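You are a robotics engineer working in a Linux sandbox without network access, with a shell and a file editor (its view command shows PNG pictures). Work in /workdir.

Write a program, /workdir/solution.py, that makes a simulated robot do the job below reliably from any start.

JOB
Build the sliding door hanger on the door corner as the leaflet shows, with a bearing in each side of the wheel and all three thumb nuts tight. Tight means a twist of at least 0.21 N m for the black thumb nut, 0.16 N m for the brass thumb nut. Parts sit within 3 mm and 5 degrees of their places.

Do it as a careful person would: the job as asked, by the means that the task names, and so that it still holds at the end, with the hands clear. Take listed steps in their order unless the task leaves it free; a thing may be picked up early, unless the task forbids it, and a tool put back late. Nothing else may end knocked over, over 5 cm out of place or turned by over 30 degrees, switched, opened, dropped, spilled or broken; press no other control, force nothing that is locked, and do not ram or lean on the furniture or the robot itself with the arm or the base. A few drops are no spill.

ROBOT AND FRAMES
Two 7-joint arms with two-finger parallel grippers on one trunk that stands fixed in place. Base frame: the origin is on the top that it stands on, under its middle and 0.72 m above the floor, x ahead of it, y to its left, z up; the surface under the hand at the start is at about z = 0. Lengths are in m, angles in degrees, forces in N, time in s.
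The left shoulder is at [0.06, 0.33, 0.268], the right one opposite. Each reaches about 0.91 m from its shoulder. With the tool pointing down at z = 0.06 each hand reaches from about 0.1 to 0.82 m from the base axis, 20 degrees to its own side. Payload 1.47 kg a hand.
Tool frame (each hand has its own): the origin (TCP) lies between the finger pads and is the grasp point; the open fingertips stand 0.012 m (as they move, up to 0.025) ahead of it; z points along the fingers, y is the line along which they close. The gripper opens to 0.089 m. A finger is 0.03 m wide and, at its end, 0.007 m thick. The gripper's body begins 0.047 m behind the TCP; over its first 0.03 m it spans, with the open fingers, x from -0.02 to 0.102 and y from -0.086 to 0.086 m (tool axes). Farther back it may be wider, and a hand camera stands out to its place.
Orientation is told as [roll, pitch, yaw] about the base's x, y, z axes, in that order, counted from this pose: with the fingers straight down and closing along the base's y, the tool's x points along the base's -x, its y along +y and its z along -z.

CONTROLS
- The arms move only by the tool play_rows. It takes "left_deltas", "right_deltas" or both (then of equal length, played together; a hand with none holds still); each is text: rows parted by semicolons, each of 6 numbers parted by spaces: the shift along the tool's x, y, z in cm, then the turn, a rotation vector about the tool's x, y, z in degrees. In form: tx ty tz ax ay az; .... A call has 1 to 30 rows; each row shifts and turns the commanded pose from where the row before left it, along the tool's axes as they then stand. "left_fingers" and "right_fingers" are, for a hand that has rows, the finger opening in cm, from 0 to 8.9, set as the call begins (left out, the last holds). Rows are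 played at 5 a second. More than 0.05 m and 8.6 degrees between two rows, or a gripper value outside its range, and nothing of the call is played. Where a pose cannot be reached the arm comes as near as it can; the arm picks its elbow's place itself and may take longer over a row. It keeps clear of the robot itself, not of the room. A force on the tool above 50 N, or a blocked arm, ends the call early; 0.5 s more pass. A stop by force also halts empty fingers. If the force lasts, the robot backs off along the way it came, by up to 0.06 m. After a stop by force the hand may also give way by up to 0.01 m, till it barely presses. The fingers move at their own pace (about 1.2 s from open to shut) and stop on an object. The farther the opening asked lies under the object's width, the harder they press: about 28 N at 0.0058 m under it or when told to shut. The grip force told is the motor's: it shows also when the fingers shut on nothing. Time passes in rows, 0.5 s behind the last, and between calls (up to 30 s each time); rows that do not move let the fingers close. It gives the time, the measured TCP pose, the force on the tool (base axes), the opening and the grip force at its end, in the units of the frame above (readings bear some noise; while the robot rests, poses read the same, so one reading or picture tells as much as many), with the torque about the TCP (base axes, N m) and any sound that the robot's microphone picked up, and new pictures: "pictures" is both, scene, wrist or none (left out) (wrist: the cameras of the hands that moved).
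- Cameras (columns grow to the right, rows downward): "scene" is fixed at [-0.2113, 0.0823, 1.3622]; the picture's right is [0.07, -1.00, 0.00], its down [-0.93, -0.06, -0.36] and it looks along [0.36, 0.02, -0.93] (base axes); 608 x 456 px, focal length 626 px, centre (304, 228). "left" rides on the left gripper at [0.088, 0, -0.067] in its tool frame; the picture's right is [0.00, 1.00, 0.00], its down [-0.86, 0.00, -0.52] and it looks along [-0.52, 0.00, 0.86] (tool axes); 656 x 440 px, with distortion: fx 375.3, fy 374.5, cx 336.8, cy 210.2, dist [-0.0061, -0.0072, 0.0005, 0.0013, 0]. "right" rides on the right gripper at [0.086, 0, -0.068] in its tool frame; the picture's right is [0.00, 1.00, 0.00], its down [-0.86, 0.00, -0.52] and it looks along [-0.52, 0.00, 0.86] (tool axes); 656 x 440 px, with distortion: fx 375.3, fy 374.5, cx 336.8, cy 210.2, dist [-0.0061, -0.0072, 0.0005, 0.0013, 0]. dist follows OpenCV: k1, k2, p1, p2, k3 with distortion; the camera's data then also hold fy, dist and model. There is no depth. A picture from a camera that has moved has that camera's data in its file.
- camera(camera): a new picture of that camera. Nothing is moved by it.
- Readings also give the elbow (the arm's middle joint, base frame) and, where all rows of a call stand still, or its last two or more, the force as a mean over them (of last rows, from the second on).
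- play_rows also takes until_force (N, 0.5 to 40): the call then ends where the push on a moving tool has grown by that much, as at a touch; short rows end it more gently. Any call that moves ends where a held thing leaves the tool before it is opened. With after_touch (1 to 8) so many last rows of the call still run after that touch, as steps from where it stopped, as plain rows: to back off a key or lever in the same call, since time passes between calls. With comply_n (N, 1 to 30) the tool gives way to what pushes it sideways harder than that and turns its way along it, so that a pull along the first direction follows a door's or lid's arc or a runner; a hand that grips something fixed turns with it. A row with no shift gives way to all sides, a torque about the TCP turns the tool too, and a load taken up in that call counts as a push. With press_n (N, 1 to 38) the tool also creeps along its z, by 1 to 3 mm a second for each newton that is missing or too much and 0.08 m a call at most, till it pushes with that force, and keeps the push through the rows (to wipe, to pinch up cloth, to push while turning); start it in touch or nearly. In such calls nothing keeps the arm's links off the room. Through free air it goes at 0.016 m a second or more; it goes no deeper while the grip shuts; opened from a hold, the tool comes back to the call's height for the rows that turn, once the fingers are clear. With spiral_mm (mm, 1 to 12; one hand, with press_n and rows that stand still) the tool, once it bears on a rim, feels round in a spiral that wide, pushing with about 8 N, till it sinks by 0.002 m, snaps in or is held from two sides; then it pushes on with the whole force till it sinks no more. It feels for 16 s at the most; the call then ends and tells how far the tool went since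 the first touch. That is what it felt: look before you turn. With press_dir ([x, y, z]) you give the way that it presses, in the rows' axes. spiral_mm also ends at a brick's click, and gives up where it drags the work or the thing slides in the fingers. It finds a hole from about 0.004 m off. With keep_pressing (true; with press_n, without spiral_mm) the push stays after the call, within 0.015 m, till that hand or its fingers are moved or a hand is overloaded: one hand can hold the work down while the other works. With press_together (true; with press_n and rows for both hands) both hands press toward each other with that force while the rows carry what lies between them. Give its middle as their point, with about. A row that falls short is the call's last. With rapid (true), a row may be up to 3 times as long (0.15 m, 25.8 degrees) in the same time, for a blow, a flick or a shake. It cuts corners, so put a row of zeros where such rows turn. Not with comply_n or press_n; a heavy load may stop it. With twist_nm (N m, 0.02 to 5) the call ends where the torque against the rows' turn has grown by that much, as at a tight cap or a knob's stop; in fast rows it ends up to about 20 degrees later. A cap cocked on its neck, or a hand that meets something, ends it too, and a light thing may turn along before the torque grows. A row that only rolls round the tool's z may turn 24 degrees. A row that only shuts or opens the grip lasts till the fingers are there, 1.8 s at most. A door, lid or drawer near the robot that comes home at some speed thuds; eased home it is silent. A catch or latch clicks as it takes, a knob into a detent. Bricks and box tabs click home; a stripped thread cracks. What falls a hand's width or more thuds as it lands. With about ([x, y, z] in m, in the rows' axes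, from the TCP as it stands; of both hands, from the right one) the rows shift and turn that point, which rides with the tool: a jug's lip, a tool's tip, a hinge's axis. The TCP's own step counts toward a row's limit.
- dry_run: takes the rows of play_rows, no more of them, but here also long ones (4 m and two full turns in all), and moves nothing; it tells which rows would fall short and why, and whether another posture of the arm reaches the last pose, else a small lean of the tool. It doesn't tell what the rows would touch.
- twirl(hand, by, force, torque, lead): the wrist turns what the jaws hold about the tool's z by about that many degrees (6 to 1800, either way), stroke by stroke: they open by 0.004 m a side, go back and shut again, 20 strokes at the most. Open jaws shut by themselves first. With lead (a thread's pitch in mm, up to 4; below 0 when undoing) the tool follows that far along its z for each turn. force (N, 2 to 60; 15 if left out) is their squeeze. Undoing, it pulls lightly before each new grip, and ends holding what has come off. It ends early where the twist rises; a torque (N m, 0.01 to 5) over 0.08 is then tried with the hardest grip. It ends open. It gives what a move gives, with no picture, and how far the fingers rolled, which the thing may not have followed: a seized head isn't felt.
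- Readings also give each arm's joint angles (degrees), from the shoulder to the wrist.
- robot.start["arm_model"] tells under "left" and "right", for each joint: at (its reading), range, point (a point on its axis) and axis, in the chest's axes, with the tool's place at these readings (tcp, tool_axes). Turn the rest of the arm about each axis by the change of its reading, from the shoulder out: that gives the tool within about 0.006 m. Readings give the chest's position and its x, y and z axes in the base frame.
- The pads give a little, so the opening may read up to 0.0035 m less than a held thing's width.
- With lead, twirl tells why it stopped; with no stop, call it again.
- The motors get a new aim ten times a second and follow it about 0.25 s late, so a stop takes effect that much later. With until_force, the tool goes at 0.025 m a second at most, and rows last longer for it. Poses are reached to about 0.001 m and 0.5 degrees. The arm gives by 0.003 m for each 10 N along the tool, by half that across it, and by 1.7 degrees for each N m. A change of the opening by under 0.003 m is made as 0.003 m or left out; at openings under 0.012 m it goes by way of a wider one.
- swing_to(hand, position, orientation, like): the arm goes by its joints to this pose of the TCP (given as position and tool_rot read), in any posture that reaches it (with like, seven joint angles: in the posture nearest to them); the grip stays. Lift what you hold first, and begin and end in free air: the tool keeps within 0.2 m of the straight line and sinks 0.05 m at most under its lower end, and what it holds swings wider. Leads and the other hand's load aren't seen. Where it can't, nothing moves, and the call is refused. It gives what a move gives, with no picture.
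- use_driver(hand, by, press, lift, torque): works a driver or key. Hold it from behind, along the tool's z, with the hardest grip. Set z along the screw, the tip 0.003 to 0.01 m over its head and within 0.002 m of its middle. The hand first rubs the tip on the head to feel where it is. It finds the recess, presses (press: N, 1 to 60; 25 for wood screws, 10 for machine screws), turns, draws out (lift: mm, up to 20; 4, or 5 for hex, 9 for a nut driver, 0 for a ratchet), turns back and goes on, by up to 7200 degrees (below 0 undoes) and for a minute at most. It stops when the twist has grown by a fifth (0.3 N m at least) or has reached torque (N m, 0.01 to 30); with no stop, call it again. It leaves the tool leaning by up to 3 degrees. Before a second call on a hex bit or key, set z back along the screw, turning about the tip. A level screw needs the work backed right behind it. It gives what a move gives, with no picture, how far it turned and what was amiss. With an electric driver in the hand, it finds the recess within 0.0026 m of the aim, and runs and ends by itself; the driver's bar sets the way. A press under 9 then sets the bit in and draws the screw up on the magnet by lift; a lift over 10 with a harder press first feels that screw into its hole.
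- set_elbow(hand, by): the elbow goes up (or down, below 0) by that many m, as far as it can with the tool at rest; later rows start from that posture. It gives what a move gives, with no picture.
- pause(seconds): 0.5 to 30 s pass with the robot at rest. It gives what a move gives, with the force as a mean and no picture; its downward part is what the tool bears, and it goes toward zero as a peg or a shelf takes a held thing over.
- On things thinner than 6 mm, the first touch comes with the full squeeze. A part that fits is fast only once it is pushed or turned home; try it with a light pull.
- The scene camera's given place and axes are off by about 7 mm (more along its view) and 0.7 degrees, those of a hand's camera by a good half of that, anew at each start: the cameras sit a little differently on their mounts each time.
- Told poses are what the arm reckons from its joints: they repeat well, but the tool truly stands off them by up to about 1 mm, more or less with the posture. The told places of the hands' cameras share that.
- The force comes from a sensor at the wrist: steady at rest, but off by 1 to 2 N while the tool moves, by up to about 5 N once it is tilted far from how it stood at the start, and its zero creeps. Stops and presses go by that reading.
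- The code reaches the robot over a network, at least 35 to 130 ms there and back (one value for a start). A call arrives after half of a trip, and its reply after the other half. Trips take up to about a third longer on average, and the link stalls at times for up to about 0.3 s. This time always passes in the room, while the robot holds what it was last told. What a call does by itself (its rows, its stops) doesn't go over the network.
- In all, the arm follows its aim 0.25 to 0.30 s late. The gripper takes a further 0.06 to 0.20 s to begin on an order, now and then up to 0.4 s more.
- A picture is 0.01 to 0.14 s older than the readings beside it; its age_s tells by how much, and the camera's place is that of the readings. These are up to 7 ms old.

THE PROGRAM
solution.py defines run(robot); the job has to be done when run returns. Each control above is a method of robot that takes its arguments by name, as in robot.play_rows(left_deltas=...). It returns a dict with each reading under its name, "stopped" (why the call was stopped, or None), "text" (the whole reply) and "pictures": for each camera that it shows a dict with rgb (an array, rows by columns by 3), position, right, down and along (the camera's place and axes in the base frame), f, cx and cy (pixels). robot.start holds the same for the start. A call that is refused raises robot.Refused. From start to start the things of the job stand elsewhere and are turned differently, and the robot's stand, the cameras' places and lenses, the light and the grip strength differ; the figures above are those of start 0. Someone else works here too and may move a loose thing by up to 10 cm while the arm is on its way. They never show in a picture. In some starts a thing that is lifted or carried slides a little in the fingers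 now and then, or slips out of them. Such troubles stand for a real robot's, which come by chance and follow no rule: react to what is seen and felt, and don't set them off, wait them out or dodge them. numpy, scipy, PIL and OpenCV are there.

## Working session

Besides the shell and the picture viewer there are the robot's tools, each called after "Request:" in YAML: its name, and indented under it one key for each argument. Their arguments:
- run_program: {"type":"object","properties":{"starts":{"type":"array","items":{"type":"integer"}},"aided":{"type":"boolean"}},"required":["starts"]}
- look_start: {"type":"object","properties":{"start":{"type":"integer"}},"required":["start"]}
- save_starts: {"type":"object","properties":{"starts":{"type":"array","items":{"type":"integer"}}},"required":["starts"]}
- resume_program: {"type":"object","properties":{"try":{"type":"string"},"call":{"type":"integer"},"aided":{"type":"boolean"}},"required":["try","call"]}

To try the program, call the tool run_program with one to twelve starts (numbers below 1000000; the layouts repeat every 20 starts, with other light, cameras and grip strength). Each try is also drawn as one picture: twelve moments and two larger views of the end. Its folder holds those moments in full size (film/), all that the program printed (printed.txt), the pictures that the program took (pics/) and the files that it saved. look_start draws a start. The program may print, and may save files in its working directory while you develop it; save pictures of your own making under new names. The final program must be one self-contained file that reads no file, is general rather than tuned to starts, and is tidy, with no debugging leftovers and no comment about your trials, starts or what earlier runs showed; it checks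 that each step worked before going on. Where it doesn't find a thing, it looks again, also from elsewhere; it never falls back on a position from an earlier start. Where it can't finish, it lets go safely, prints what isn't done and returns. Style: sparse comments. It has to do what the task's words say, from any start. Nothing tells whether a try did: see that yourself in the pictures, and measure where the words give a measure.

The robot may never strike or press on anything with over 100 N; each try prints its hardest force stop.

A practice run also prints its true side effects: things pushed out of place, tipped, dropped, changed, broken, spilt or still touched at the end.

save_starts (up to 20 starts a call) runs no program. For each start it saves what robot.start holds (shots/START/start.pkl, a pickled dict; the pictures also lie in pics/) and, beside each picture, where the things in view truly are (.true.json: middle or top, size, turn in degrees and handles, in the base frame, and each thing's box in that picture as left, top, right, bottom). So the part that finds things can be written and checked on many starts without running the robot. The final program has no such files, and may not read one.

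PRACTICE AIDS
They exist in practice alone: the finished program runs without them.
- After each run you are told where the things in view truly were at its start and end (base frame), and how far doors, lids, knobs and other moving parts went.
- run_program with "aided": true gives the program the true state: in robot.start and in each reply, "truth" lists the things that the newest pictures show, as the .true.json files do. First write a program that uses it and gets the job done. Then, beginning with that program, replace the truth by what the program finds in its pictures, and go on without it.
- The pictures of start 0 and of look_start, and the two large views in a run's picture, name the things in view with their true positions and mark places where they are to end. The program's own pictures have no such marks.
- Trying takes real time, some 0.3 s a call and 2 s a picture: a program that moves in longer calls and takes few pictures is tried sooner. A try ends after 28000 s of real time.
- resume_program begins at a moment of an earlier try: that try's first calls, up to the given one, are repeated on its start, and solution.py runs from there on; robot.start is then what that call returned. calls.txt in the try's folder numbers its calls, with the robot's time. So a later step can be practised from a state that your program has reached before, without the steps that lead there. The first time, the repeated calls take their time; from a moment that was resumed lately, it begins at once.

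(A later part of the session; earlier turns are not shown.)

```bash
cd /workdir && cat src/20_view.py src/30_find.py
```

```text
# ---- Pictures and model fitting


class Eye:
    """What is learnt about one wrist camera: its told place on the tool, the error of that, zoom and colour cast."""

    def __init__(self, mount):
        self.mount = mount
        self.error = level(0, 0, 0)
        self.zoom = 1.0
        self.cast = np.zeros(2)


def told_place(picture):
    u, _, vt = np.linalg.svd(np.array([picture["right"], picture["down"], picture["along"]]).T)
    return Pose(np.array(picture["position"], float), u @ vt)


class View:
    def __init__(self, picture, eye, opening, fixture=None):
        self.eye, self.opening, self.fixture, self.told = eye, opening, fixture, told_place(picture)
        self.told_lens = np.array([[picture["f"], 0, picture["cx"]],
                                   [0, picture.get("fy", picture["f"]), picture["cy"]], [0, 0, 1.0]])
        self.size = picture["rgb"].shape[1::-1]
        maps = cv2.initUndistortRectifyMap(self.told_lens, np.array(picture.get("dist", np.zeros(5))), None,
                                           self.told_lens, self.size, cv2.CV_32FC1)
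        straight = cv2.remap(picture["rgb"], *maps, cv2.INTER_CUBIC, borderMode=cv2.BORDER_REPLICATE)
        self.image = cv2.GaussianBlur(straight.astype(np.float32), (0, 0), 0.7)
        self.mask_fingers(0.004 if fixture is None else 0.001)

    @property
    def tool(self):
        return self.told @ self.eye.mount.inverse()

    @property
    def camera(self):
        return self.told @ self.eye.error

    @property
    def lens(self):
        return self.told_lens * [self.eye.zoom, self.eye.zoom, 1]

    def project(self, points):
        q = self.camera.inverse()(points) @ self.lens.T
        return q[..., :2] / np.maximum(q[..., 2:], 1e-3)

    def mask(self, corners):
        hull = cv2.convexHull(np.clip(self.project(corners), -20000, 20000).astype(np.int32))
        cv2.fillConvexPoly(self.usable, hull, 0)

    def mask_fingers(self, margin):
        self.cache = {}
        self.usable = np.zeros(self.size[::-1], np.uint8)
        self.usable[4:-4, 4:-4] = 1
        tip = tip_length(self.opening)
        for side in (-1, 1):
            self.mask(self.tool([(x, side * (self.opening / 2 + y), z)
                                 for x in (-0.015 - margin, 0.015 + margin)
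                                 for y, z in ((-margin, tip + margin), (0.009 + margin, tip + margin),
                                              (-margin, tip - 0.06), (0.022 + margin, tip - 0.06))]))

    def behind_fixture(self, points):
        hidden, eye = np.zeros(len(points), bool), self.camera.at
        for bounds, top, depth in ((DOOR, DOOR_TOP, 0.014), (BOARD, BOARD_TOP, 0.006)) if self.fixture else ():
            crossing = eye + (points - eye) * (eye[2] - top) / np.maximum(eye[2] - points[:, 2:], 1e-3)
            hidden |= (points[:, 2] < top - depth) & within(self.fixture.inverse()(crossing), bounds)
        return hidden

    def sample(self, image, pixels, smooth=True):
        grid = pixels.reshape(-1, pixels.shape[-2], 2).astype(np.float32)
        values = cv2.remap(image, grid, None, cv2.INTER_LINEAR if smooth else cv2.INTER_NEAREST)
        return values.reshape(pixels.shape[:-1] + image.shape[2:])

    def visible(self, model, pose):
        """The model's edge points that face this camera, with their pixels and the pixel directions across them."""
        points, tangents, normals = pose(model[:, :3]), model[:, 3:6] @ pose.axes.T, model[:, 6:9] @ pose.axes.T
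        sight = self.camera.at - points
        sight -= model[:, 9:] * tangents * (sight * tangents).sum(1, keepdims=True)
        facing = (sight * normals).sum(1) / np.linalg.norm(sight, axis=1)
        keep = np.where(model[:, 9] > 0, np.abs(facing) < 0.131, facing > 0.03) & ~self.behind_fixture(points)
        points, tangents = points[keep], tangents[keep]
        pixels = self.project(points)
        along = self.project(points + 1e-4 * tangents) - pixels
        along /= np.linalg.norm(along, axis=1, keepdims=True) + 1e-12
        return points, pixels, along[:, ::-1] * [1, -1]

    def nearest_edges(self, model, pose, reach):
        """Model points in view, the edge pixel found across each, that direction and the edge's contrast."""
        points, pixels, across = self.visible(model, pose)
        keep = self.sample(self.usable, pixels, False) > 0 if len(points) else []
        points, pixels, across = points[keep], pixels[keep], across[keep]
        if not len(points):
            return points, pixels, across, np.zeros(0)
        steps = np.arange(-reach - 1, reach + 1.01, 0.5)
        line = pixels[:, None] + across[:, None] * steps[:, None]
        along = across[:, None, ::-1] * [1, -1]
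        profile = sum(self.sample(self.image, line + k * along) for k in (-1, 0, 1)) / 3
        slope = np.linalg.norm(profile[:, 2:] - profile[:, :-2], axis=2)
        steps = steps[1:-1]
        before, here, after = slope[:, :-2], slope[:, 1:-1], slope[:, 2:]
        contrast = here / (profile[:, 2:-2].mean(2) + 25) * ((here >= before) & (here > after))
        best = np.argmax(np.sqrt(contrast) * np.exp(-0.7 * (steps[1:-1] / reach) ** 2), 1)
        pick = np.arange(len(points)), best
        bend = np.minimum(before[pick] - 2 * here[pick] + after[pick], -1e-6)
        offset = steps[best + 1] + 0.5 * np.clip(0.5 * (before[pick] - after[pick]) / bend, -1, 1)
        return points, pixels + across * offset[:, None], across, contrast[pick]

    def edge_field(self):
        """Edge direction as a doubled angle, scaled by a saturating contrast."""
        if "edges" not in self.cache:
            log = np.log(self.image + 25)
            gx, gy = (cv2.Sobel(log, cv2.CV_32F, *order, scale=1 / 8) for order in ((1, 0), (0, 1)))
            field = np.dstack([(gx * gx - gy * gy).sum(2), (2 * gx * gy).sum(2)])
            field /= (gx * gx + gy * gy).sum(2)[..., None] + 0.05 ** 2
            self.cache["edges"] = cv2.GaussianBlur(field * self.usable[..., None], (0, 0), 1.0)
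        return self.cache["edges"]

    def chroma(self):
        log = np.log(self.image + 8)
        return log[..., 0] - log[..., 1] - self.eye.cast[0], log[..., 1] - log[..., 2] - self.eye.cast[1]

    def colour(self, name):
        """How much each pixel looks like the named material, from 0 to 1."""
        if name not in self.cache:
            def ramp(value, low, high):
                return np.clip((value - low) / (high - low), 0, 1)
            red, yellow = self.chroma()
            light = self.image.max(2)
            black = ramp(light / np.percentile(light[self.usable > 0], 75), 0.62, 0.42) * ramp(red + yellow, 0.3, 0.15)
            wood = ramp(red + yellow, 0.08, 0.2)
            ground = cv2.medianBlur(np.clip(light, 0, 255).astype(np.uint8), 61) + 1.0
            maps = {"black": black, "wood": wood, "brass": ramp(yellow + 0.22 * (self.image[..., 1] > 240), 0.36, 0.52),
                    "red": ramp(red - yellow, 0.12, 0.3),
                    "steel": ramp(np.abs(light / ground - 1), 0.1, 0.25) * (1 - wood)}
            self.cache.update({key: np.round(value * 255).astype(np.uint8) for key, value in maps.items()})
        return self.cache[name]


def fit(views, model, pose, slack, reaches=(4, 2.5, 1.5, 1.5), frame=np.eye(3), eye_slack=None):
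    """Move the model onto the picture edges; slack is the play along (m) and about (rad) the frame's axes."""
    slack = np.r_[slack, np.zeros(7) if eye_slack is None else eye_slack]
    moved = np.zeros(13)
    for reach in reaches:
        rows, misses, weights = [], [], []
        for view in views:
            points, found, across, contrast = view.nearest_edges(model, pose, reach)
            camera = view.camera
            q = camera.inverse()(points)
            pull = across * view.lens.diagonal()[:2] / q[:, 2:]
            pull = np.c_[pull, -(pull * q[:, :2]).sum(1) / q[:, 2]]
            world = pull @ camera.axes.T
            rows.append(np.c_[world @ frame, np.cross(points - pose.at, world) @ frame,
                              -pull, -np.cross(q, pull), -pull[:, 2] * q[:, 2]] * slack)
            misses.append(((found - view.project(points)) * across).sum(1))
            weights.append(np.clip((contrast - 0.02) / 0.08, 0, 1))
        rows, misses, weights = np.vstack(rows), np.concatenate(misses), np.concatenate(weights)
        step = np.zeros(13)
        for spread in (1.0, 0.6, 0.35, 0.25, 0.25):
            trust = weights / (1 + ((misses - rows @ step) / (spread * reach)) ** 2) / 0.6 ** 2
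            step = np.linalg.solve(rows.T * trust @ rows + np.eye(13), rows.T @ (trust * misses) - moved)
        moved += step
        step = step * slack
        pose = Pose(pose.at + frame @ step[:3], spin(frame @ step[3:6]) @ pose.axes)
        if eye_slack is not None:
            views[0].eye.error = views[0].eye.error @ Pose(step[6:9], spin(step[9:12]))
            views[0].eye.zoom *= 1 + step[12]
    return pose


def support(views, model, pose):
    """The share of the model's edge points in view that lie on a picture edge, and how many are in view."""
    hits = []
    for view in views:
        points, found, _, contrast = view.nearest_edges(model, pose, 2)
        miss = np.linalg.norm(found - view.project(points), axis=1)
        allowed = np.hypot(0.85, 0.0003 * view.lens[0, 0] / np.linalg.norm(view.camera.at - pose.at))
        hits.append(np.clip((contrast - 0.02) / 0.05, 0, 1) * np.exp(-(miss / allowed) ** 2))
    hits = np.concatenate(hits)
    return hits.sum() / (len(hits) + 5), len(hits)


def lattice(x_reach, x_step, y_reach=None, y_step=None):
    spans = [np.arange(-round(reach / step), round(reach / step) + 1) * step
             for reach, step in ((x_reach, x_step), (y_reach or x_reach, y_step or x_step))]
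    return np.stack(np.meshgrid(*spans, [0.0]), -1).reshape(-1, 3)


def scan(views, model, pose, shifts):
    """The shifted pose that puts the model on the most edges, with its score."""
    total, count = np.zeros(len(shifts)), 20
    for view in views:
        points, _, across = view.visible(model, pose)
        if len(points):
            field = view.sample(view.edge_field(), view.project(shifts[:, None] + points))
            doubled = np.c_[across[:, 0] ** 2 - across[:, 1] ** 2, 2 * across[:, 0] * across[:, 1]]
            total += (field * doubled).sum((1, 2))
            count += len(points)
    return total.max() / count, pose.shifted(shifts[total.argmax()])


class Map:
    """A level grid over part of the table, onto which the views are laid."""

    def __init__(self, x0=-0.06, x1=0.80, y0=-0.76, y1=0.76, cell=0.002):
        self.cell, self.corner = cell, np.array([x0, y0])
        self.xy = np.stack(np.meshgrid(np.arange(x0, x1, cell), np.arange(y0, y1, cell), indexing="ij"), -1)

    def blend(self, views, colour, z):
        total, weight = np.zeros((2, *self.xy.shape[:2]), np.float32)
        for view in views:
            camera = view.camera
            plane = np.array([[0, self.cell, 0], [self.cell, 0, 0], [*self.corner, z] - camera.at]).T
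            warp = view.lens @ camera.axes.T @ plane
            both = cv2.warpPerspective(np.dstack([view.colour(colour), view.usable]), warp, self.xy.shape[1::-1],
                                       flags=cv2.INTER_LINEAR | cv2.WARP_INVERSE_MAP)
            offset = (self.xy - camera.at[:2]).astype(np.float32)
            steep = 1 / (1 + (offset ** 2).sum(2) / (camera.at[2] - z) ** 2)
            ahead = offset @ camera.axes[:2, 2] + (z - camera.at[2]) * camera.axes[2, 2] > 0
            share = both[..., 1] * ahead * np.clip(steep - 0.2, 0, 1) ** 2
            total += share * both[..., 0] / 255
            weight += share
        return total / (weight + 0.01)

    def kernel(self, reach):
        span = np.arange(-round(reach / self.cell), round(reach / self.cell) + 1) * self.cell
        return np.stack(np.meshgrid(span, span, indexing="ij"), -1)

    def find_bar(self, image, half_size, rim, yaws):
        """The best place for a filled rectangle with an empty rim."""
        grid = self.kernel(np.hypot(*half_size) + 1.5 * rim)
        best = (-1.0, None)
        for yaw in yaws:
            beyond = (np.abs(grid @ turn("z", yaw)[:2, :2]) - half_size).max(2)
            inside, around = beyond <= 0, (beyond > 0) & (beyond < rim)
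            score = cv2.filter2D(image, -1, (inside / inside.sum() - around / around.sum()).astype(np.float32))
            if score.max() > best[0]:
                best = (score.max(), level(*self.xy.reshape(-1, 2)[score.argmax()], 0, yaw))
        return best


# ---- Finding the things

SURE, CLEAR, DOUBTFUL = 0.55, 0.46, 0.33


def learn_cast(views):
    """Take the table top as neutral."""
    grid = Map(0.1, 0.62, -0.62, 0.62, 0.01).xy.reshape(-1, 2)
    samples = []
    for view in views:
        pixels = view.project(np.c_[grid, np.zeros(len(grid))])
        seen = (view.sample(view.usable, pixels, False) > 0) & (view.sample(view.image, pixels)[:, 1] > 80)
        samples.append(view.sample(np.dstack(view.chroma()), pixels)[seen])
    samples = np.vstack(samples)
    views[0].eye.cast += np.median(samples[samples.sum(1) < np.median(samples.sum(1))], axis=0)


def find_fixture(views):
    """A rough pose of the fixture, from its wooden board."""
    table = Map(cell=0.004)
    x0, x1, y0, y1 = BOARD
    score, middle = table.find_bar(table.blend(views, "wood", 0.025), np.array([x1 - x0, y1 - y0]) / 2, 0.016,
                                   range(-40, 41, 2))
    return middle @ level(-(x0 + x1) / 2, -(y0 + y1) / 2, 0)


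def calibrate(views, fixture):
    """Fit the fixture and this camera's seat together."""
    for view in views:
        view.fixture = fixture
    return fit(views, FIXTURE_EDGES, fixture, [0.01, 0.01, 0, 0, 0, 0.03], (14, 12, 10, 8, 6, 5, 4, 3, 2, 2, 1.5),
               eye_slack=[0.004, 0.004, 0.008] + [0.008] * 3 + [0.004])


def find_leaflet(views, fixture):
    rows, whole = leaflet_edges(rows_only=True), leaflet_edges()
    near = fixture.at[0] + BOARD[1]
    guesses = [scan(views, rows, level(near + 0.15, y, 0, yaw), lattice(0.145, 0.003, 0.1, 0.1))
               for y in (-0.2, 0.0, 0.2) for yaw in np.arange(-21, 22, 1.5)]
    guesses.sort(key=lambda guess: -guess[0])
    guesses = [scan(views, whole, pose, lattice(0.004, 0.002, 0.2, 0.002) @ pose.axes.T) for _, pose in guesses[:6]]
    pose = fit(views, whole, max(guesses, key=lambda guess: guess[0])[1], [0.01, 0.01, 0, 0, 0, 0.03])
    return pose, support(views, whole, pose)[0]


def leaflet_corners(leaflet):
    slope = np.tan(np.radians(LEAFLET_LEAN))
    return leaflet([(x, y, z) for y in (-LEAFLET_HALF, LEAFLET_HALF)
                    for x, z in ((0, 0), (LEAFLET_DEPTH, 0), (LEAFLET_TOP * slope, LEAFLET_TOP))])


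@dataclass(eq=False)
class Part:
    kind: Kind
    pose: Pose
    score: float

    @property
    def floor(self):
        """The height of its lowest point."""
        tilt = np.radians(self.pose.tilt)
        return max(0.0, self.pose.at[2] - self.kind.height / 2 * np.cos(tilt) - self.kind.radius * np.sin(tilt))

    def covers(self, points, margin):
        if self.kind is STRAP:
            return within(self.pose.inverse()(points), (-0.02, 0.02, -0.1225, 0.1225), margin)
        radius = 0.01 + 0.025 * (self.pose.tilt > 20) if self.kind is BOLT else self.kind.radius
        return np.linalg.norm((points - self.pose.at)[..., :2], axis=-1) < radius + margin


def facing(view, pose):
    """How many pixels a millimetre on the top face spans at the least; below 0 if the underside shows."""
    sight_line = view.camera.at - pose.at
    return 0.001 * view.lens[0, 0] * (sight_line @ pose.axes[:, 2]) / (sight_line @ sight_line)


def outline(view, kind, pose, grow):
    """Points round the part's outline as this view sees it, moved outward by grow."""
    if kind is STRAP:
        return pose(path(box(-0.02 - grow, 0.02 + grow, -0.1225 - grow, 0.1225 + grow), 0.0, 0.02)[:, :3])
    if kind is BEARING:
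        return pose(ring(0.0092 if grow < 0 else 0.014, np.sign(facing(view, pose)) * kind.height / 2)[:, :3])
    rims = pose(np.vstack([ring(kind.radius + grow, kind.height / 2 - z, 32)[:, :3] for z in (0, kind.rim)]))
    return rims[np.argmax(view.project(rims) @ ring(1.0, 0.0)[:, :2].T, axis=0)]


def colour_share(views, colour, kind, pose, grow, if_unseen=0.0):
    total, count = 2.0 * 255 * if_unseen, 2.0
    for view in views:
        spots = outline(view, kind, pose, grow)
        pixels = view.project(spots)
        seen = (view.sample(view.usable, pixels, False) > 0) & ~view.behind_fixture(spots)
        weight = np.clip(4 * abs(facing(view, pose)) - 2, 0, 1) if kind is BEARING else 1.0
        total += weight * view.sample(view.colour(colour), pixels)[seen].sum()
        count += weight * seen.sum()
    return total / 255 / count


def colour_match(views, kind, pose):
    """How well the part's colour fills its outline and ends there."""
    if kind.colour == "steel":
        return (min(1.0, 2 * (1 - colour_share(views, "black", kind, pose, -0.002)))
                * (1 - colour_share(views, "red", kind, pose, -0.001)) ** 2)
    full = 0.8 if pose.tilt < 50 else 0.6
    inside = min(1.0, colour_share(views, kind.colour, kind, pose, -0.006 if kind is STRAP else -0.002, 0.45) / full)
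    if kind is STRAP or (kind.colour == "black" and pose.at[2] > BOARD_TOP + WHEEL.height):
        return inside
    return inside * (1 - colour_share(views, kind.colour, kind, pose, 0.003)) ** 2


def settle(views, kind, pose, slack, reaches=(2.5, 2, 1.5), frame=np.eye(3)):
    pose = fit(views, kind.edges, pose, slack, reaches, frame)
    return Part(kind, pose, support(views, kind.edges, pose)[0])


def weighed(views, part):
    """The part with its score lowered for a wrong colour and for being barely in view."""
    in_view = min(1.0, support(views, part.kind.edges, part.pose)[1] / 70)
    return Part(part.kind, part.pose, part.score * in_view * colour_match(views, part.kind, part.pose))


def surest(parts):
    """Of the parts that claim the same place, the surest."""
    kept = []
    for part in sorted(parts, key=lambda part: -part.score):
        if part.score > DOUBTFUL and not any(other.covers(part.pose.at, 0.004) for other in kept):
            kept.append(part)
    return kept


def floors(kind, point, fixture):
    """The heights on which a part may stand at this place."""
    local = fixture.inverse()(point)
    heights = [] if within(local, BOARD, -0.012) else list(kind.stands_on)
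    if within(local, BOARD, 0.008) and not within(local, DOOR, -0.012):
        heights.append(BOARD_TOP)
    if within(local, DOOR, 0.012):
        heights += [DOOR_TOP - 0.012, DOOR_TOP, DOOR_TOP + STRAP.height]
    if 0.012 < np.hypot(*local[:2]) < WHEEL.radius + 0.005:
        heights.append(WHEEL_TOP)
    return heights


def best_views(views, point, count):
    def worth(view):
        seen = view.sample(view.usable, view.project(point + lattice(0.015, 0.015)), False).mean()
        return seen * (1 - view.behind_fixture(point[None])[0]) / np.linalg.norm(view.camera.at - point)
    return [view for view in sorted(views, key=worth, reverse=True)[:count] if worth(view) > 0]


def blobs(views, colour, table):
    """Places where something compact shows this colour."""
    found = []
    for z in (0.008, 0.023, 0.058):
        image = table.blend(views, colour, z)
        for radius in {"black": (0.014, 0.029), "brass": (0.015,)}.get(colour, (0.011,)):
            distance = np.linalg.norm(table.kernel(radius + 0.014), axis=2)
            inside, around = distance <= radius, (distance > radius + 0.004) & (distance < radius + 0.014)
            score = cv2.filter2D(image, -1, (inside / inside.sum() - around / around.sum()).astype(np.float32))
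            peaks = (score >= cv2.dilate(score, np.ones((11, 11)))) & (score > {"red": 0.015, "steel": 0.12}.get(colour, 0.25))
            found += [(value, np.r_[xy, z]) for value, xy in zip(score[peaks], table.xy[peaks])]
    kept = []
    for _, point in sorted(found, key=lambda item: -item[0]):
        if all(np.linalg.norm(point[:2] - other[:2]) > 0.014 for other in kept):
            kept.append(point)
    return kept


def standing(views, kind, point, fixture):
    step = 0.0006 + 0.003 * min(np.linalg.norm(view.camera.at - point) for view in views)
    guesses = [scan(views, kind.edges, level(*point[:2], floor + kind.height / 2, yaw), lattice(0.016, step))
               for floor in floors(kind, point, fixture) for yaw in ((0, 20, 40) if kind is BOLT else (0,))]
    pose = max(guesses, key=lambda guess: guess[0])[1]
    return settle(views, kind, pose, [0.003, 0.003, 0.0005, 0, 0, 0.3 if kind is BOLT else 0])


def tipped(views, kind, point, fixture):
    guesses = []
    for floor in {min(floors(kind, point, fixture)), max(floors(kind, point, fixture))}:
        for tilt in (86,) if kind is BOLT else (15, 30, 45, 65, 90):
            rise = 0.007 if kind is BOLT else (kind.radius * np.sin(np.radians(tilt))
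                                               + (kind.rim - kind.height / 2) * np.cos(np.radians(tilt)))
            for heading in range(0, 360, 6 if kind is BOLT else 24):
                pose = Pose(np.r_[point[:2], floor + max(rise, kind.height / 2 * (kind is not BOLT))],
                            turn("yz", (tilt, heading)))
                guesses.append(scan(views, kind.edges, pose, lattice(0.03 if kind is BOLT else 0.012, 0.002)))
    guesses.sort(key=lambda guess: -guess[0])
    parts = [settle(views, kind, pose, [0.003] * 3 + [0.2] * 3, (4, 3, 2.5, 2, 1.5)) for _, pose in guesses[:4]]
    return max(parts, key=lambda part: part.score)


def sight(view, part):
    """The part as one close view shows it, near where it is thought to be."""
    kind = part.kind
    if kind is STRAP:
        return settle([view], kind, part.pose, [0.003, 0.003, 0.0005, 0.01, 0.01, 0.03], (6, 4, 2.5, 1.5, 1.5))
    turns = range(-25, 35, 5) if kind is BOLT else (0,)
    guesses = [scan([view], kind.edges, part.pose @ level(0, 0, 0, yaw), lattice(0.005, 0.0004)) for yaw in turns]
    lean = 0.05 if part.pose.tilt > 8 else 0.0
    slack = [0.002, 0.002, 0.0003, lean, lean, 0.1 if kind is BOLT else lean]
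    return settle([view], kind, max(guesses, key=lambda guess: guess[0])[1], slack)


def in_hand(view, held):
    """The held part's pose in the tool's frame; it may have sunk along the pads or turned between them."""
    kind, tool = held.kind, view.tool
    pose, roll = tool @ held.pose, 0.05 if kind is BOLT else 0.001

    def refit(guess, across, along, turned):
        return settle([view], kind, guess, [across, 0.0001, along, 0, turned, roll], (3, 2.5, 2, 1.5), tool.axes)
    sunk = scan([view], kind.edges, pose, -UP * np.arange(0, 0.02, 0.0003)[:, None])[1]
    seen = refit(pose, 0.0005, 0.0001, 0.002)
    for other in (refit(sunk, 0.0002, 0.001, 0.002), refit(pose, 0.001, 0.0005, 0.1)):
        if other.score > 1.25 * seen.score + 0.05:
            seen = other
    return Part(kind, tool.inverse() @ seen.pose, seen.score)


def on_post(view, kind, expected):
    """The part at its place, scored by its outer rims alone, since the post would pass for its bore."""
    pose, rims = fit([view], kind.edges, expected, [0.0005, 0.0005, 0.002, 0, 0, 0], (5, 3, 2, 1.5)), kind.edges
    if kind not in (BOLT, STRAP):
        rims = rims[np.hypot(rims[:, 0], rims[:, 1]) > 0.7 * kind.radius]
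    return Part(kind, pose, support([view], rims, pose)[0])


def find_strap(views, table):
    parts = []
    for floor in (REST_TOP, DOOR_TOP):
        _, middle = table.find_bar(table.blend(views, "black", floor + 0.003), (0.02, 0.1225), 0.012, range(0, 180, 3))
        near = best_views(views, middle.at + UP * floor, 6)
        for flip in (0, 180) if near else ():
            pose = middle @ level(0, 0, floor + STRAP.height / 2, flip)
            part = settle(near, STRAP, pose, [0.005, 0.005, 0.005, 0.05, 0.05, 0.1], (9, 7, 5, 3, 2, 1.5))
            middle_hole = support(near, STRAP.edges[-32:-16], part.pose)[0]
            parts.append(weighed(near, Part(STRAP, part.pose, part.score * (0.8 + 0.2 * middle_hole))))
    return sorted(parts, key=lambda part: -part.score)[:1]


def find_parts(views, table, fixture, tipped_kind=None):
    """All that looks like a part, the surest first; one kind may also be sought tipped over."""
    parts = find_strap(views, table)
    for colour in ("black", "brass", "red", "steel"):
        for point in [point for point in blobs(views, colour, table) if within(fixture.inverse()(point), BENCH)][:40]:
            near = best_views(views, point, 5)
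            kinds = [kind for kind in KINDS if kind.colour == colour and kind is not STRAP and near]
            found = [weighed(near, standing(near, kind, point, fixture)) for kind in kinds]
            if all(part.score < SURE for part in found):
                found += [weighed(near, tipped(near, kind, point, fixture)) for kind in kinds if kind is tipped_kind]
            parts += found
    return surest(parts)
```

```bash
cd /workdir && cat dev/devlog.py dev/build.py dev/resume.py dev/sum.sh dev/tail.sh dev/ld.py tmp/b2.py; ls runs | tail -20
```

```text
import pickle, time, traceback
class _Dev:
    names={'axle bolt':'axle bolt','bearing':'ball bearing','wheel':'grooved wheel','spacer':'steel spacer','strap':'hanger strap'}
    def __init__(s): s.f=None; s.n=0; s.clock=0; s.truth=None; s.t0=time.time()
    def wrap(s,robot):
        s.f=open('log.txt','w'); dev=s
        class W:
            def __getattr__(w,k):
                a=getattr(robot,k)
                if k in('start','Refused'): return a
                def call(**kw):
                    try: r=a(**kw)
                    finally: dev.n+=1
                    dev.clock=r.get('clock',dev.clock)
                    if k=='camera': dev.truth=r.get('truth')
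                    return r
                return call
        return W()
    def fmt(s,x):
        if isinstance(x,np.ndarray): return '['+' '.join(s.fmt(float(v)) for v in x.ravel())+']'
        if isinstance(x,(float,np.floating)): return '%.4f'%x if abs(x)<1 else '%.1f'%x
        return str(x).replace('\n',' | ')
    def log(s,*a):
        s.f.write('%d %.0f '%(s.n,s.clock)+' '.join(s.fmt(x) for x in a)+'\n'); s.f.flush()
    def picture(s,arm,view,picture):
        view.n=s.n; view.truth=s.truth; view.side=arm.side
        pickle.dump(dict(side=arm.side,opening=view.opening,truth=s.truth,meta={k:v for k,v in picture.items() if k!='rgb'}),open('v%04d.pkl'%s.n,'wb'))
    def command(s,arm,control,a,r):
        if control=='pause': return
        h=arm.side; extra=[l for l in r['text'].split('\n') if not l.startswith(('left_','right_','chest','clock','right joints','left joints','truth'))]
        s.log(' cmd',h[0],control,{k:(v if not isinstance(v,(str,list)) or k=='hand' else v.count(';')+1) for k,v in a.items() if k!='hand'},arm.pose.at,r[h+'_tool_rot'],'F',r[h+'_force'],'o',r[h+'_opening'],r[h+'_finger_force'],'j',[round(j) for j in r[h+'_joint angles']],'STOP' if r['stopped'] else '',' | '.join(extra)[:400])
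    def true(s,part,truth):
        T=[t for t in truth or [] if t['name']==s.names.get(part.kind.name,part.kind.name)]
        if not T: return ''
        t=min(T,key=lambda t:np.linalg.norm(part.pose.at-t['centre']))
        return 'err %s tilt %s'%(np.round((part.pose.at-t['centre'])*1e3,1),t['tilt'])+(' dyaw %.1f'%wrap(part.pose.yaw-t['yaw']-90,60 if part.kind is BOLT else 360) if part.kind in(BOLT,STRAP) else '')
    def fit(s,tag,view,seen,old):
        d=(seen.pose.at-old.pose.at)
        if tag=='held': d=view.tool.axes.T@d
        s.log(tag,seen.kind.name,'v%d'%view.n,'score %.2f'%seen.score,'moved',np.round(d*1e3,1).tolist(),'tilt %.1f'%seen.pose.tilt,s.true(seen,view.truth))
        pickle.dump((tag,seen.kind.name,(seen.pose.at,seen.pose.axes),(old.pose.at,old.pose.axes)),open('f%04d.pkl'%view.n,'wb'))
    def stock(s,job,found):
        s.log('stock',[(p.kind.name,np.round(p.pose.at,3).tolist(),round(p.pose.tilt),round(float(p.score),2)) for p in found])
    def state(s,job):
        P=lambda p:(p.at,p.axes)
        return dict(arms={a.side:dict(mount=P(a.eye.mount),error=P(a.eye.error),zoom=a.eye.zoom,cast=a.eye.cast,bias=a.bias,fixture=P(a.fixture)) for a in job.arms},fixture=P(job.fixture),leaflet=P(job.leaflet),wood=np.packbits(job.wood),loose=[(p.kind.name,P(p.pose),p.score) for p in job.loose],done=len(job.done),arm=job.arm.side,n=s.n)
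    def survey(s,job,views):
        for a in job.arms: s.log('survey',a.side,'fixture',a.fixture.at,'%.2f'%a.fixture.yaw,'eye',a.eye.error.at,'zoom',a.eye.zoom-1,'bias',a.bias,'support',support([v for v in views if v.eye is a.eye],FIXTURE_EDGES,a.fixture)[0])
        s.log('leaflet',job.leaflet.at,job.leaflet.yaw); s.done(job,None)
    def done(s,job,step):
        s.log('DONE',len(job.done),step and step.kind.name,'real %d'%(time.time()-s.t0)); pickle.dump(s.state(job),open('state%02d.pkl'%len(job.done),'wb'))
DEV=_Dev()
import glob,sys,re
final='final' in sys.argv
fs=sorted(glob.glob('/workdir/src/*.py'))
src=[open(f).read() for f in fs]
if not final: src.insert(1,open('/workdir/dev/devlog.py').read()+'\n\n')
s=''.join(src)
if final: s=''.join(l for l in s.splitlines(True) if not l.rstrip().endswith('#D'))
compile(s,'solution.py','exec')
open('/workdir/solution.py','w').write(s); print(len(s.splitlines()),'lines')
# resume.py run done [body.py] : dev build that goes on from a saved state; prints the call to resume at
import sys,pickle,subprocess,base64,zlib
run,done=sys.argv[1],int(sys.argv[2])
subprocess.run(['python','/workdir/dev/build.py'])
raw=open('/workdir/runs/%s/state%02d.pkl'%(run,done),'rb').read()
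body=open(sys.argv[3]).read() if len(sys.argv)>3 else '''
def run(robot):
    restore(robot,0,0).build()
'''
open('/workdir/solution.py','a').write('\nimport base64,zlib\nSTATE=pickle.loads(zlib.decompress(base64.b64decode(%r)))\n'%base64.b64encode(zlib.compress(raw))+open('/workdir/dev/resume_head.py').read()+'\n'+body)
print('resume at call',pickle.loads(raw)['n'])
#!/bin/bash
# sum.sh runprefix : one block per start
for d in /workdir/runs/$1*; do echo "== $(basename $d) $(grep DONE $d/log.txt | tail -1) pecks: $(grep ' entry ' $d/log.txt | awk '{for(i=4;i<NF;i++) if($(i+1)=="under"){n=$i; k=$4" "$5}; if(n<p||k!=q){if(p>2)printf "%s:%d ",q,p}; p=n; q=k} END{if(p>2)printf "%s:%d",q,p}')"; grep -h 'SETBACK\|spiral [^a]' $d/log.txt | grep -v ' cmd ' | sed 's/; the commanded.*//; s/stopped in row [0-9]* //' | cut -c1-${2:-110} | head -${N:-8}; done
#!/bin/bash
# tail.sh [width] [run] : short log of the newest run
d=${2:-$(ls -d /workdir/runs/* | tail -1)}
grep -v " cmd \| dry \| entry .* 0 under" $d/log.txt | sed 's/ err .*//; s/; the commanded.*//' | cut -c1-${1:-130} | tail -${N:-30}
import sys,glob,pickle,time
exec(''.join(open(f).read() for f in sorted(glob.glob('/workdir/src/[0-3]*.py'))))
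np.set_printoptions(precision=2,suppress=True,linewidth=200)
def ldview(fn,eyes):
    r=pickle.load(open(fn,'rb')); h=list(r['pictures'])[0]; st=r['state']
    if eyes[h].mount is None: eyes[h].mount=Pose(np.array(st[h+'_position']),turn('xyz',st[h+'_tool_rot'])@FINGERS_DOWN).inverse()@told_place(r['pictures'][h])
    v=View(r['pictures'][h],eyes[h],st[h+'_opening']); v.hand=h; v.truth=r.get('truth'); return v
def ldsurvey(s):
    eyes={'left':Eye(None),'right':Eye(None)}
    return [ldview(f,eyes) for f in sorted(glob.glob('/workdir/data/%d/s*.pkl'%s))],eyes
def draw(v,items,k=1.5):
    im=cv2.resize(np.clip(v.image,0,255).astype(np.uint8),None,fx=k,fy=k,interpolation=cv2.INTER_CUBIC)
    m=cv2.resize(v.usable,im.shape[1::-1],interpolation=cv2.INTER_NEAREST); im[m==0]=im[m==0]//2+np.array([0,0,90],np.uint8)
    for model,pose in items:
        for q in (v.visible(model,pose)[1]+.5)*k-.5:
            if abs(q).max()<5000: cv2.circle(im,(int(q[0]*16),int(q[1]*16)),14,(255,0,0),-1,cv2.LINE_AA,4)
    return im
def sheet(ims,n,fn='/workdir/tmp/a.png'):
    ims=list(ims); ims+=[0*ims[0]]*(-len(ims)%n)
    cv2.imwrite(fn,np.vstack([np.hstack(ims[i:i+n]) for i in range(0,len(ims),n)])[...,::-1])
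def calib(s,verbose=False):
    vs,eyes=ldsurvey(s)
    for h in eyes: learn_cast([v for v in vs if v.hand==h])
    f0=find_fixture(vs); fs=[]
    for h in eyes:
        hv=[v for v in vs if v.hand==h]; f=calibrate(hv,f0); fs.append(f); e=eyes[h].error
        if verbose: print(s,h[0],f0.at[:2]*1e3,f0.yaw,f.at[:2]*1e3,round(f.yaw,2),e.at*1e3,np.degrees(Rotation.from_matrix(e.axes).as_rotvec()),np.array(support(hv,FIXTURE_EDGES,f)))
    f=level(*(fs[0].at+fs[1].at)/2,(fs[0].yaw+fs[1].yaw)/2)
    for v in vs: v.fixture=f
    return vs,f
def truths(s):
    T=[]
    L=[t for f in glob.glob('/workdir/data/%d/s*.pkl'%s) for t in pickle.load(open(f,'rb'))['truth']]
    for t in L:
        if not any(u['name']==t['name'] and np.linalg.norm(np.subtract(u['centre'],t['centre']))<0.01 for u in T): T.append(t)
    return T
NAMES={'axle bolt':BOLT,'ball bearing':BEARING,'grooved wheel':WHEEL,'steel spacer':SPACER,'hanger strap':STRAP,'black washer':BLACK_WASHER,'brass washer':BRASS_WASHER,'black thumb nut':BLACK_NUT,'brass thumb nut':BRASS_NUT}
def prep(s):
    import os
    fn='/workdir/tmp/cal%d.pkl'%s
    if os.path.exists(fn):
        vs,eyes=ldsurvey(s); E,f,L=pickle.load(open(fn,'rb')); f=Pose(*f); L=Pose(*L)
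        for h in eyes: eyes[h].error=Pose(*E[h][:2]); eyes[h].zoom,eyes[h].cast=E[h][2:]
    else:
        vs,f=calib(s); L=find_leaflet(vs,f)[0]
        pickle.dump(({v.hand:(v.eye.error.at,v.eye.error.axes,v.eye.zoom,v.eye.cast) for v in vs},(f.at,f.axes),(L.at,L.axes)),open(fn,'wb'))
    for v in vs: v.fixture=f; v.mask_fingers(0.003); v.mask(leaflet_corners(L))
    return vs,f,L
KN={k.name:k for k in KINDS}
def runview(run,n,state=None):
    d='/workdir/runs/'+run
    S=pickle.load(open(d+'/state00.pkl','rb')); m=pickle.load(open(d+'/v%04d.pkl'%n,'rb')); A=S['arms'][m['side']]
    eye=Eye(Pose(*A['mount'])); eye.error=Pose(*A['error']); eye.zoom=A['zoom']; eye.cast=A['cast']
    pic=dict(m['meta']); pic['rgb']=cv2.imread(picfile(d,n))[...,::-1].copy()
    v=View(pic,eye,m['opening'],Pose(*A['fixture'])); v.truth=m['truth']; v.n=n; return v
def runfits(run):
    for f in sorted(glob.glob('/workdir/runs/%s/f0*.pkl'%run)+glob.glob('/workdir/runs/%s/f1*.pkl'%run)):
        tag,name,a,b=pickle.load(open(f,'rb')); yield int(f[-8:-4]),tag,KN[name],Pose(*a),Pose(*b)
def crop(v,kind,pose,size=330,label='',half=None):
    c=v.project(pose.at); half=half or int(max(kind.radius*1.5,0.036*(kind is BOLT),0.09*(kind is STRAP))*375/np.linalg.norm(v.camera.at-pose.at))+6
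    k=size/2/half; M=np.array([[k,0,size/2-k*c[0]],[0,k,size/2-k*c[1]]])
    im=cv2.warpAffine(np.clip(v.image,0,255)/255,M,(size,size),flags=cv2.INTER_CUBIC); im=(np.clip(im,0,1)**0.65*255).astype(np.uint8)
    pts,found,ac,con=v.nearest_edges(kind.edges,pose,2)
    for q in v.project(pts)@M[:,:2].T+M[:,2]: cv2.circle(im,(int(q[0]*16),int(q[1]*16)),18,(255,0,0),-1,cv2.LINE_AA,4)
    cv2.putText(im,label,(3,14),0,0.45,(0,0,255),1); return im

def picfile(d,n):
    import os
    num=lambda f:int(os.path.basename(f).lstrip('v').split('_')[0].split('.')[0])
    P=sorted([f for f in glob.glob(d+'/pics/*.png') if num(f)>0],key=num); V=sorted(map(num,glob.glob(d+'/v*.pkl')))
    return P[V.index(n)+2]
def run(robot):
    job=restore(robot,0,0)
    kind=STEPS[len(job.done)].kind
    job.loose=[p for p in job.loose if p.kind is not kind]
    job.last_place=job.arm.pose.at*[1,1,0]
    job.done.append(STEPS[1]); job.done.append(STEPS[2])
    real=job.carry_out
    job.done=job.done[:1]
    job.inspect(job.last_place,kind); job.last_place=None
    job.loose=[p for p in job.loose if p.kind is not kind or p.pose.tilt>30]
    job.carry_out(STEPS[len(job.done)])
021_start151
021_start152
021_start153
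021_start155
021_start156
021_start157
021_start159
022_start149
023_start159
024_start149
025_start149
026_start159
027_start148
027_start152
027_start157
027_start160
027_start161
027_start162
027_start163
027_start164
```

```bash
cd /workdir && cat dev/resume_head.py; ls runs/027_start161 | head -30; grep -v " cmd \| dry " runs/027_start161/log.txt | cut -c1-260 | sed -n '/DONE 5/,$p' | head -24
```

```text
def restore(robot, run_name, done):
    import pickle
    S = STATE
    robot = DEV.wrap(robot)
    job = Job(robot)
    for a in job.arms:
        A = S['arms'][a.side]
        a.eye.mount, a.eye.error, a.eye.zoom, a.eye.cast, a.bias, a.fixture = Pose(*A['mount']), Pose(*A['error']), A['zoom'], A['cast'], A['bias'], Pose(*A['fixture'])
        if a.side == S['arm']: job.arm = a
    job.fixture, job.leaflet = Pose(*S['fixture']), Pose(*S['leaflet'])
    shape = Map().xy.shape[:2]
    job.wood = np.unpackbits(S['wood'])[:shape[0] * shape[1]].reshape(shape).astype(bool)
    job.loose = [Part({k.name: k for k in KINDS}[n], Pose(*p), s) for n, p, s in S['loose']]
    job.done = list(STEPS[:S['done']])
    DEV.done(job, None)
    import shutil; shutil.copy('state%02d.pkl' % len(job.done), 'state00.pkl') if job.done else None
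    return job
calls.txt
f0071.pkl
f0073.pkl
f0078.pkl
f0080.pkl
f0085.pkl
f0088.pkl
f0090.pkl
f0095.pkl
f0097.pkl
f0104.pkl
f0108.pkl
f0110.pkl
f0115.pkl
f0117.pkl
f0125.pkl
f0129.pkl
f0131.pkl
f0136.pkl
f0138.pkl
f0145.pkl
f0148.pkl
f0150.pkl
f0155.pkl
f0157.pkl
f0164.pkl
f0167.pkl
f0169.pkl
f0174.pkl
film
164 285 DONE 5 spacer real 399
165 285 grasp strap [0.2164 0.0474 0.0219] right 265.6 0 0.0000 0.0540 cost 7.7 [0, 0]
167 290 confirm strap v167 score 0.85 moved [0.8, 1.2, -0.8] tilt 0.3 err [0.2 0.6 0.1] tilt 0 dyaw -0.5
169 292 confirm strap v169 score 0.87 moved [-0.3, -0.3, -0.6] tilt 0.0 err [-0.1  0.3 -0.5] tilt 0 dyaw -0.5
174 300 held strap v174 score 0.83 moved [-0.1, -0.2, -0.0] tilt 0.1 err [-0.3  0.9 -0.2] tilt 0 dyaw -0.3
175 302 SETBACK strap stopped in row 5 (right hand): the held thing left the tool; the commanded pose is now the measured one
182 313 stock [('brass thumb nut', [0.294, 0.191, 0.006], 0, 0.83), ('strap', [0.315, 0.045, 0.012], 30, 0.82), ('brass washer', [0.361, 0.271, 0.024], 0, 0.59)]
182 313 SETBACK strap no hand can get at it
229 390 stock [('brass thumb nut', [0.293, 0.189, 0.006], 0, 0.84), ('black thumb nut', [0.227, 0.347, 0.006], 0, 0.79), ('brass washer', [0.359, 0.269, 0.024], 0, 0.72), ('black washer', [0.359, 0.389, 0.023], 0, 0.72), ('black washer', [0.359, 0.329, 0.023],
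229 390 SETBACK strap no hand can get at it
275 469 stock [('black thumb nut', [0.227, 0.347, 0.006], 0, 0.79), ('brass thumb nut', [0.293, 0.189, 0.006], 0, 0.78), ('black washer', [0.359, 0.389, 0.023], 0, 0.72), ('brass washer', [0.359, 0.269, 0.024], 0, 0.71), ('black washer', [0.359, 0.329, 0.024],
275 469 SETBACK strap no hand can get at it
322 551 stock [('black thumb nut', [0.227, 0.347, 0.006], 0, 0.8), ('brass thumb nut', [0.293, 0.189, 0.006], 0, 0.77), ('black washer', [0.359, 0.389, 0.023], 0, 0.74), ('brass washer', [0.359, 0.269, 0.024], 0, 0.71), ('black washer', [0.359, 0.329, 0.023], 
322 551 SETBACK strap no hand can get at it
368 626 stock [('black thumb nut', [0.227, 0.347, 0.006], 0, 0.79), ('black washer', [0.359, 0.389, 0.023], 0, 0.74), ('brass thumb nut', [0.293, 0.189, 0.006], 0, 0.73), ('brass washer', [0.359, 0.269, 0.024], 0, 0.71), ('black washer', [0.359, 0.329, 0.024],
374 647 stock [('strap', [0.315, 0.045, 0.012], 30, 0.81), ('brass thumb nut', [0.295, 0.191, 0.006], 0, 0.81), ('brass washer', [0.361, 0.271, 0.024], 0, 0.56), ('spacer', [0.093, 0.271, 0.017], 0, 0.35), ('spacer', [0.254, 0.13, 0.017], 0, 0.35)]
374 647 SETBACK strap no hand can get at it
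421 724 stock [('black thumb nut', [0.227, 0.347, 0.006], 0, 0.79), ('brass thumb nut', [0.293, 0.189, 0.006], 0, 0.73), ('black washer', [0.359, 0.389, 0.023], 0, 0.71), ('brass washer', [0.359, 0.269, 0.024], 0, 0.71), ('black washer', [0.359, 0.329, 0.023],
421 724 SETBACK strap no hand can get at it
467 804 stock [('brass thumb nut', [0.293, 0.189, 0.006], 0, 0.75), ('black thumb nut', [0.227, 0.347, 0.006], 0, 0.74), ('black washer', [0.359, 0.389, 0.023], 0, 0.74), ('brass washer', [0.359, 0.269, 0.024], 0, 0.71), ('black washer', [0.359, 0.329, 0.024],
473 827 stock [('brass thumb nut', [0.295, 0.191, 0.006], 0, 0.83), ('strap', [0.315, 0.045, 0.012], 30, 0.78), ('brass washer', [0.361, 0.272, 0.024], 0, 0.57)]
473 827 SETBACK strap no hand can get at it
520 904 stock [('black thumb nut', [0.227, 0.347, 0.006], 0, 0.76), ('brass thumb nut', [0.293, 0.189, 0.006], 0, 0.75), ('black washer', [0.359, 0.389, 0.023], 0, 0.73), ('brass washer', [0.359, 0.269, 0.024], 0, 0.7), ('black washer', [0.359, 0.329, 0.024], 
526 928 stock [('brass thumb nut', [0.293, 0.189, 0.006], 0, 0.84), ('strap', [0.313, 0.043, 0.012], 30, 0.8), ('brass washer', [0.359, 0.269, 0.024], 0, 0.56), ('spacer', [0.24, -0.039, 0.017], 0, 0.37), ('spacer', [0.101, 0.274, 0.017], 0, 0.36)]
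```

```bash
cd /workdir && grep -v " dry " runs/027_start162/log.txt | sed -n '/DONE 10/,$p' | grep -v " cmd " | cut -c1-250 | head -60
```

```text
366 788 DONE 10 black thumb nut real 1204
372 797 stock [('brass thumb nut', [0.407, 0.376, 0.018], 0, 0.82)]
393 822 stock [('brass thumb nut', [0.407, 0.375, 0.018], 0, 0.75), ('spacer', [0.476, 0.284, 0.005], 0, 0.38), ('black thumb nut', [0.431, 0.518, 0.012], 45, 0.37), ('spacer', [0.41, 0.294, 0.022], 0, 0.34)]
439 890 stock [('brass thumb nut', [0.407, 0.376, 0.018], 0, 0.76), ('black thumb nut', [0.431, 0.518, 0.013], 43, 0.43)]
447 928 stock [('brass thumb nut', [0.407, 0.376, 0.018], 0, 0.83)]
468 952 stock [('brass thumb nut', [0.407, 0.375, 0.018], 0, 0.79), ('black thumb nut', [0.43, 0.518, 0.012], 44, 0.4), ('spacer', [0.476, 0.284, 0.005], 0, 0.37), ('spacer', [0.411, 0.294, 0.022], 0, 0.34)]
552 1108 stock [('brass thumb nut', [0.408, 0.376, 0.018], 0, 0.8), ('black thumb nut', [0.431, 0.518, 0.013], 47, 0.52)]
556 1142 grasp black thumb nut [0.4306 0.5177 0.0126] left -2.5 40 0.0000 0.0350 cost 81.2 [0, 0]
558 1149 confirm black thumb nut v558 score 0.76 moved [0.5, -0.1, 0.0] tilt 46.7 err [0.1 0.6 0.6] tilt 43
560 1150 confirm black thumb nut v560 score 0.79 moved [-0.0, -0.2, 0.0] tilt 46.4 err [0.1 0.5 0.7] tilt 43
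566 1164 held black thumb nut v566 score 0.57 moved [0.3, 0.0, -0.0] tilt 46.3 err [0.3 1.2 0.8] tilt 42
569 1173 held black thumb nut v569 score 0.77 moved [-0.6, 0.0, -0.1] tilt 3.8 err [1.1 1.  0.9] tilt 4
569 1173 SETBACK black thumb nut it has turned in the fingers
572 1179 SETBACK black thumb nut stopped in row 15 (left hand): the held thing left the tool; the commanded pose is now the measured one
578 1188 stock [('brass thumb nut', [0.407, 0.376, 0.018], 0, 0.78), ('black thumb nut', [0.452, 0.415, 0.005], 0, 0.67), ('black washer', [0.29, 0.204, 0.043], 0, 0.53), ('strap', [0.299, 0.163, 0.054], 6, 0.34)]
579 1188 grasp black thumb nut [0.4522 0.4153 0.0045] left 190 0 0.0000 0.0420 cost 7.5 [0, 0]
581 1195 confirm black thumb nut v581 score 0.58 moved [0.6, -0.2, -0.1] tilt 0.0 err [ 0.8  1.1 -1.6] tilt 180
583 1197 confirm black thumb nut v583 score 0.58 moved [-0.2, -0.1, -0.2] tilt 0.0 err [ 0.5  1.  -1.8] tilt 180
588 1205 held black thumb nut v588 score 0.62 moved [0.6, -0.0, 0.0] tilt 0.0 err [ 0.6  1.1 -2.5] tilt 180
590 1209 held black thumb nut v590 score 0.58 moved [-0.0, -0.0, 0.0] tilt 0.2 err [ 0.1  0.9 -2.3] tilt 180
592 1215 entry black thumb nut 0 under -0.0074 off [0.0005 -0.0008]
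593 1237 twirl black thumb nut off [0.0001 -0.0008 0.0046] the grip shut on nothing
593 1237 SETBACK black thumb nut the grip shut on nothing
598 1250 SETBACK black thumb nut it is not on its post
605 1261 stock [('brass thumb nut', [0.407, 0.376, 0.018], 0, 0.79), ('spacer', [0.299, 0.015, 0.048], 0, 0.36), ('spacer', [0.154, 0.002, 0.017], 0, 0.36)]
626 1286 stock [('brass thumb nut', [0.407, 0.376, 0.018], 0, 0.77), ('spacer', [0.081, 0.382, 0.005], 0, 0.33)]
672 1364 stock [('brass thumb nut', [0.407, 0.376, 0.018], 0, 0.77)]
758 1547 stock [('brass thumb nut', [0.407, 0.376, 0.018], 0, 0.8), ('black thumb nut', [0.283, 0.208, 0.049], 83, 0.35)]
764 1586 stock [('brass thumb nut', [0.407, 0.376, 0.018], 0, 0.76), ('brass washer', [0.3, 0.009, 0.044], 0, 0.42)]
785 1612 stock [('brass thumb nut', [0.407, 0.376, 0.018], 0, 0.74)]
```

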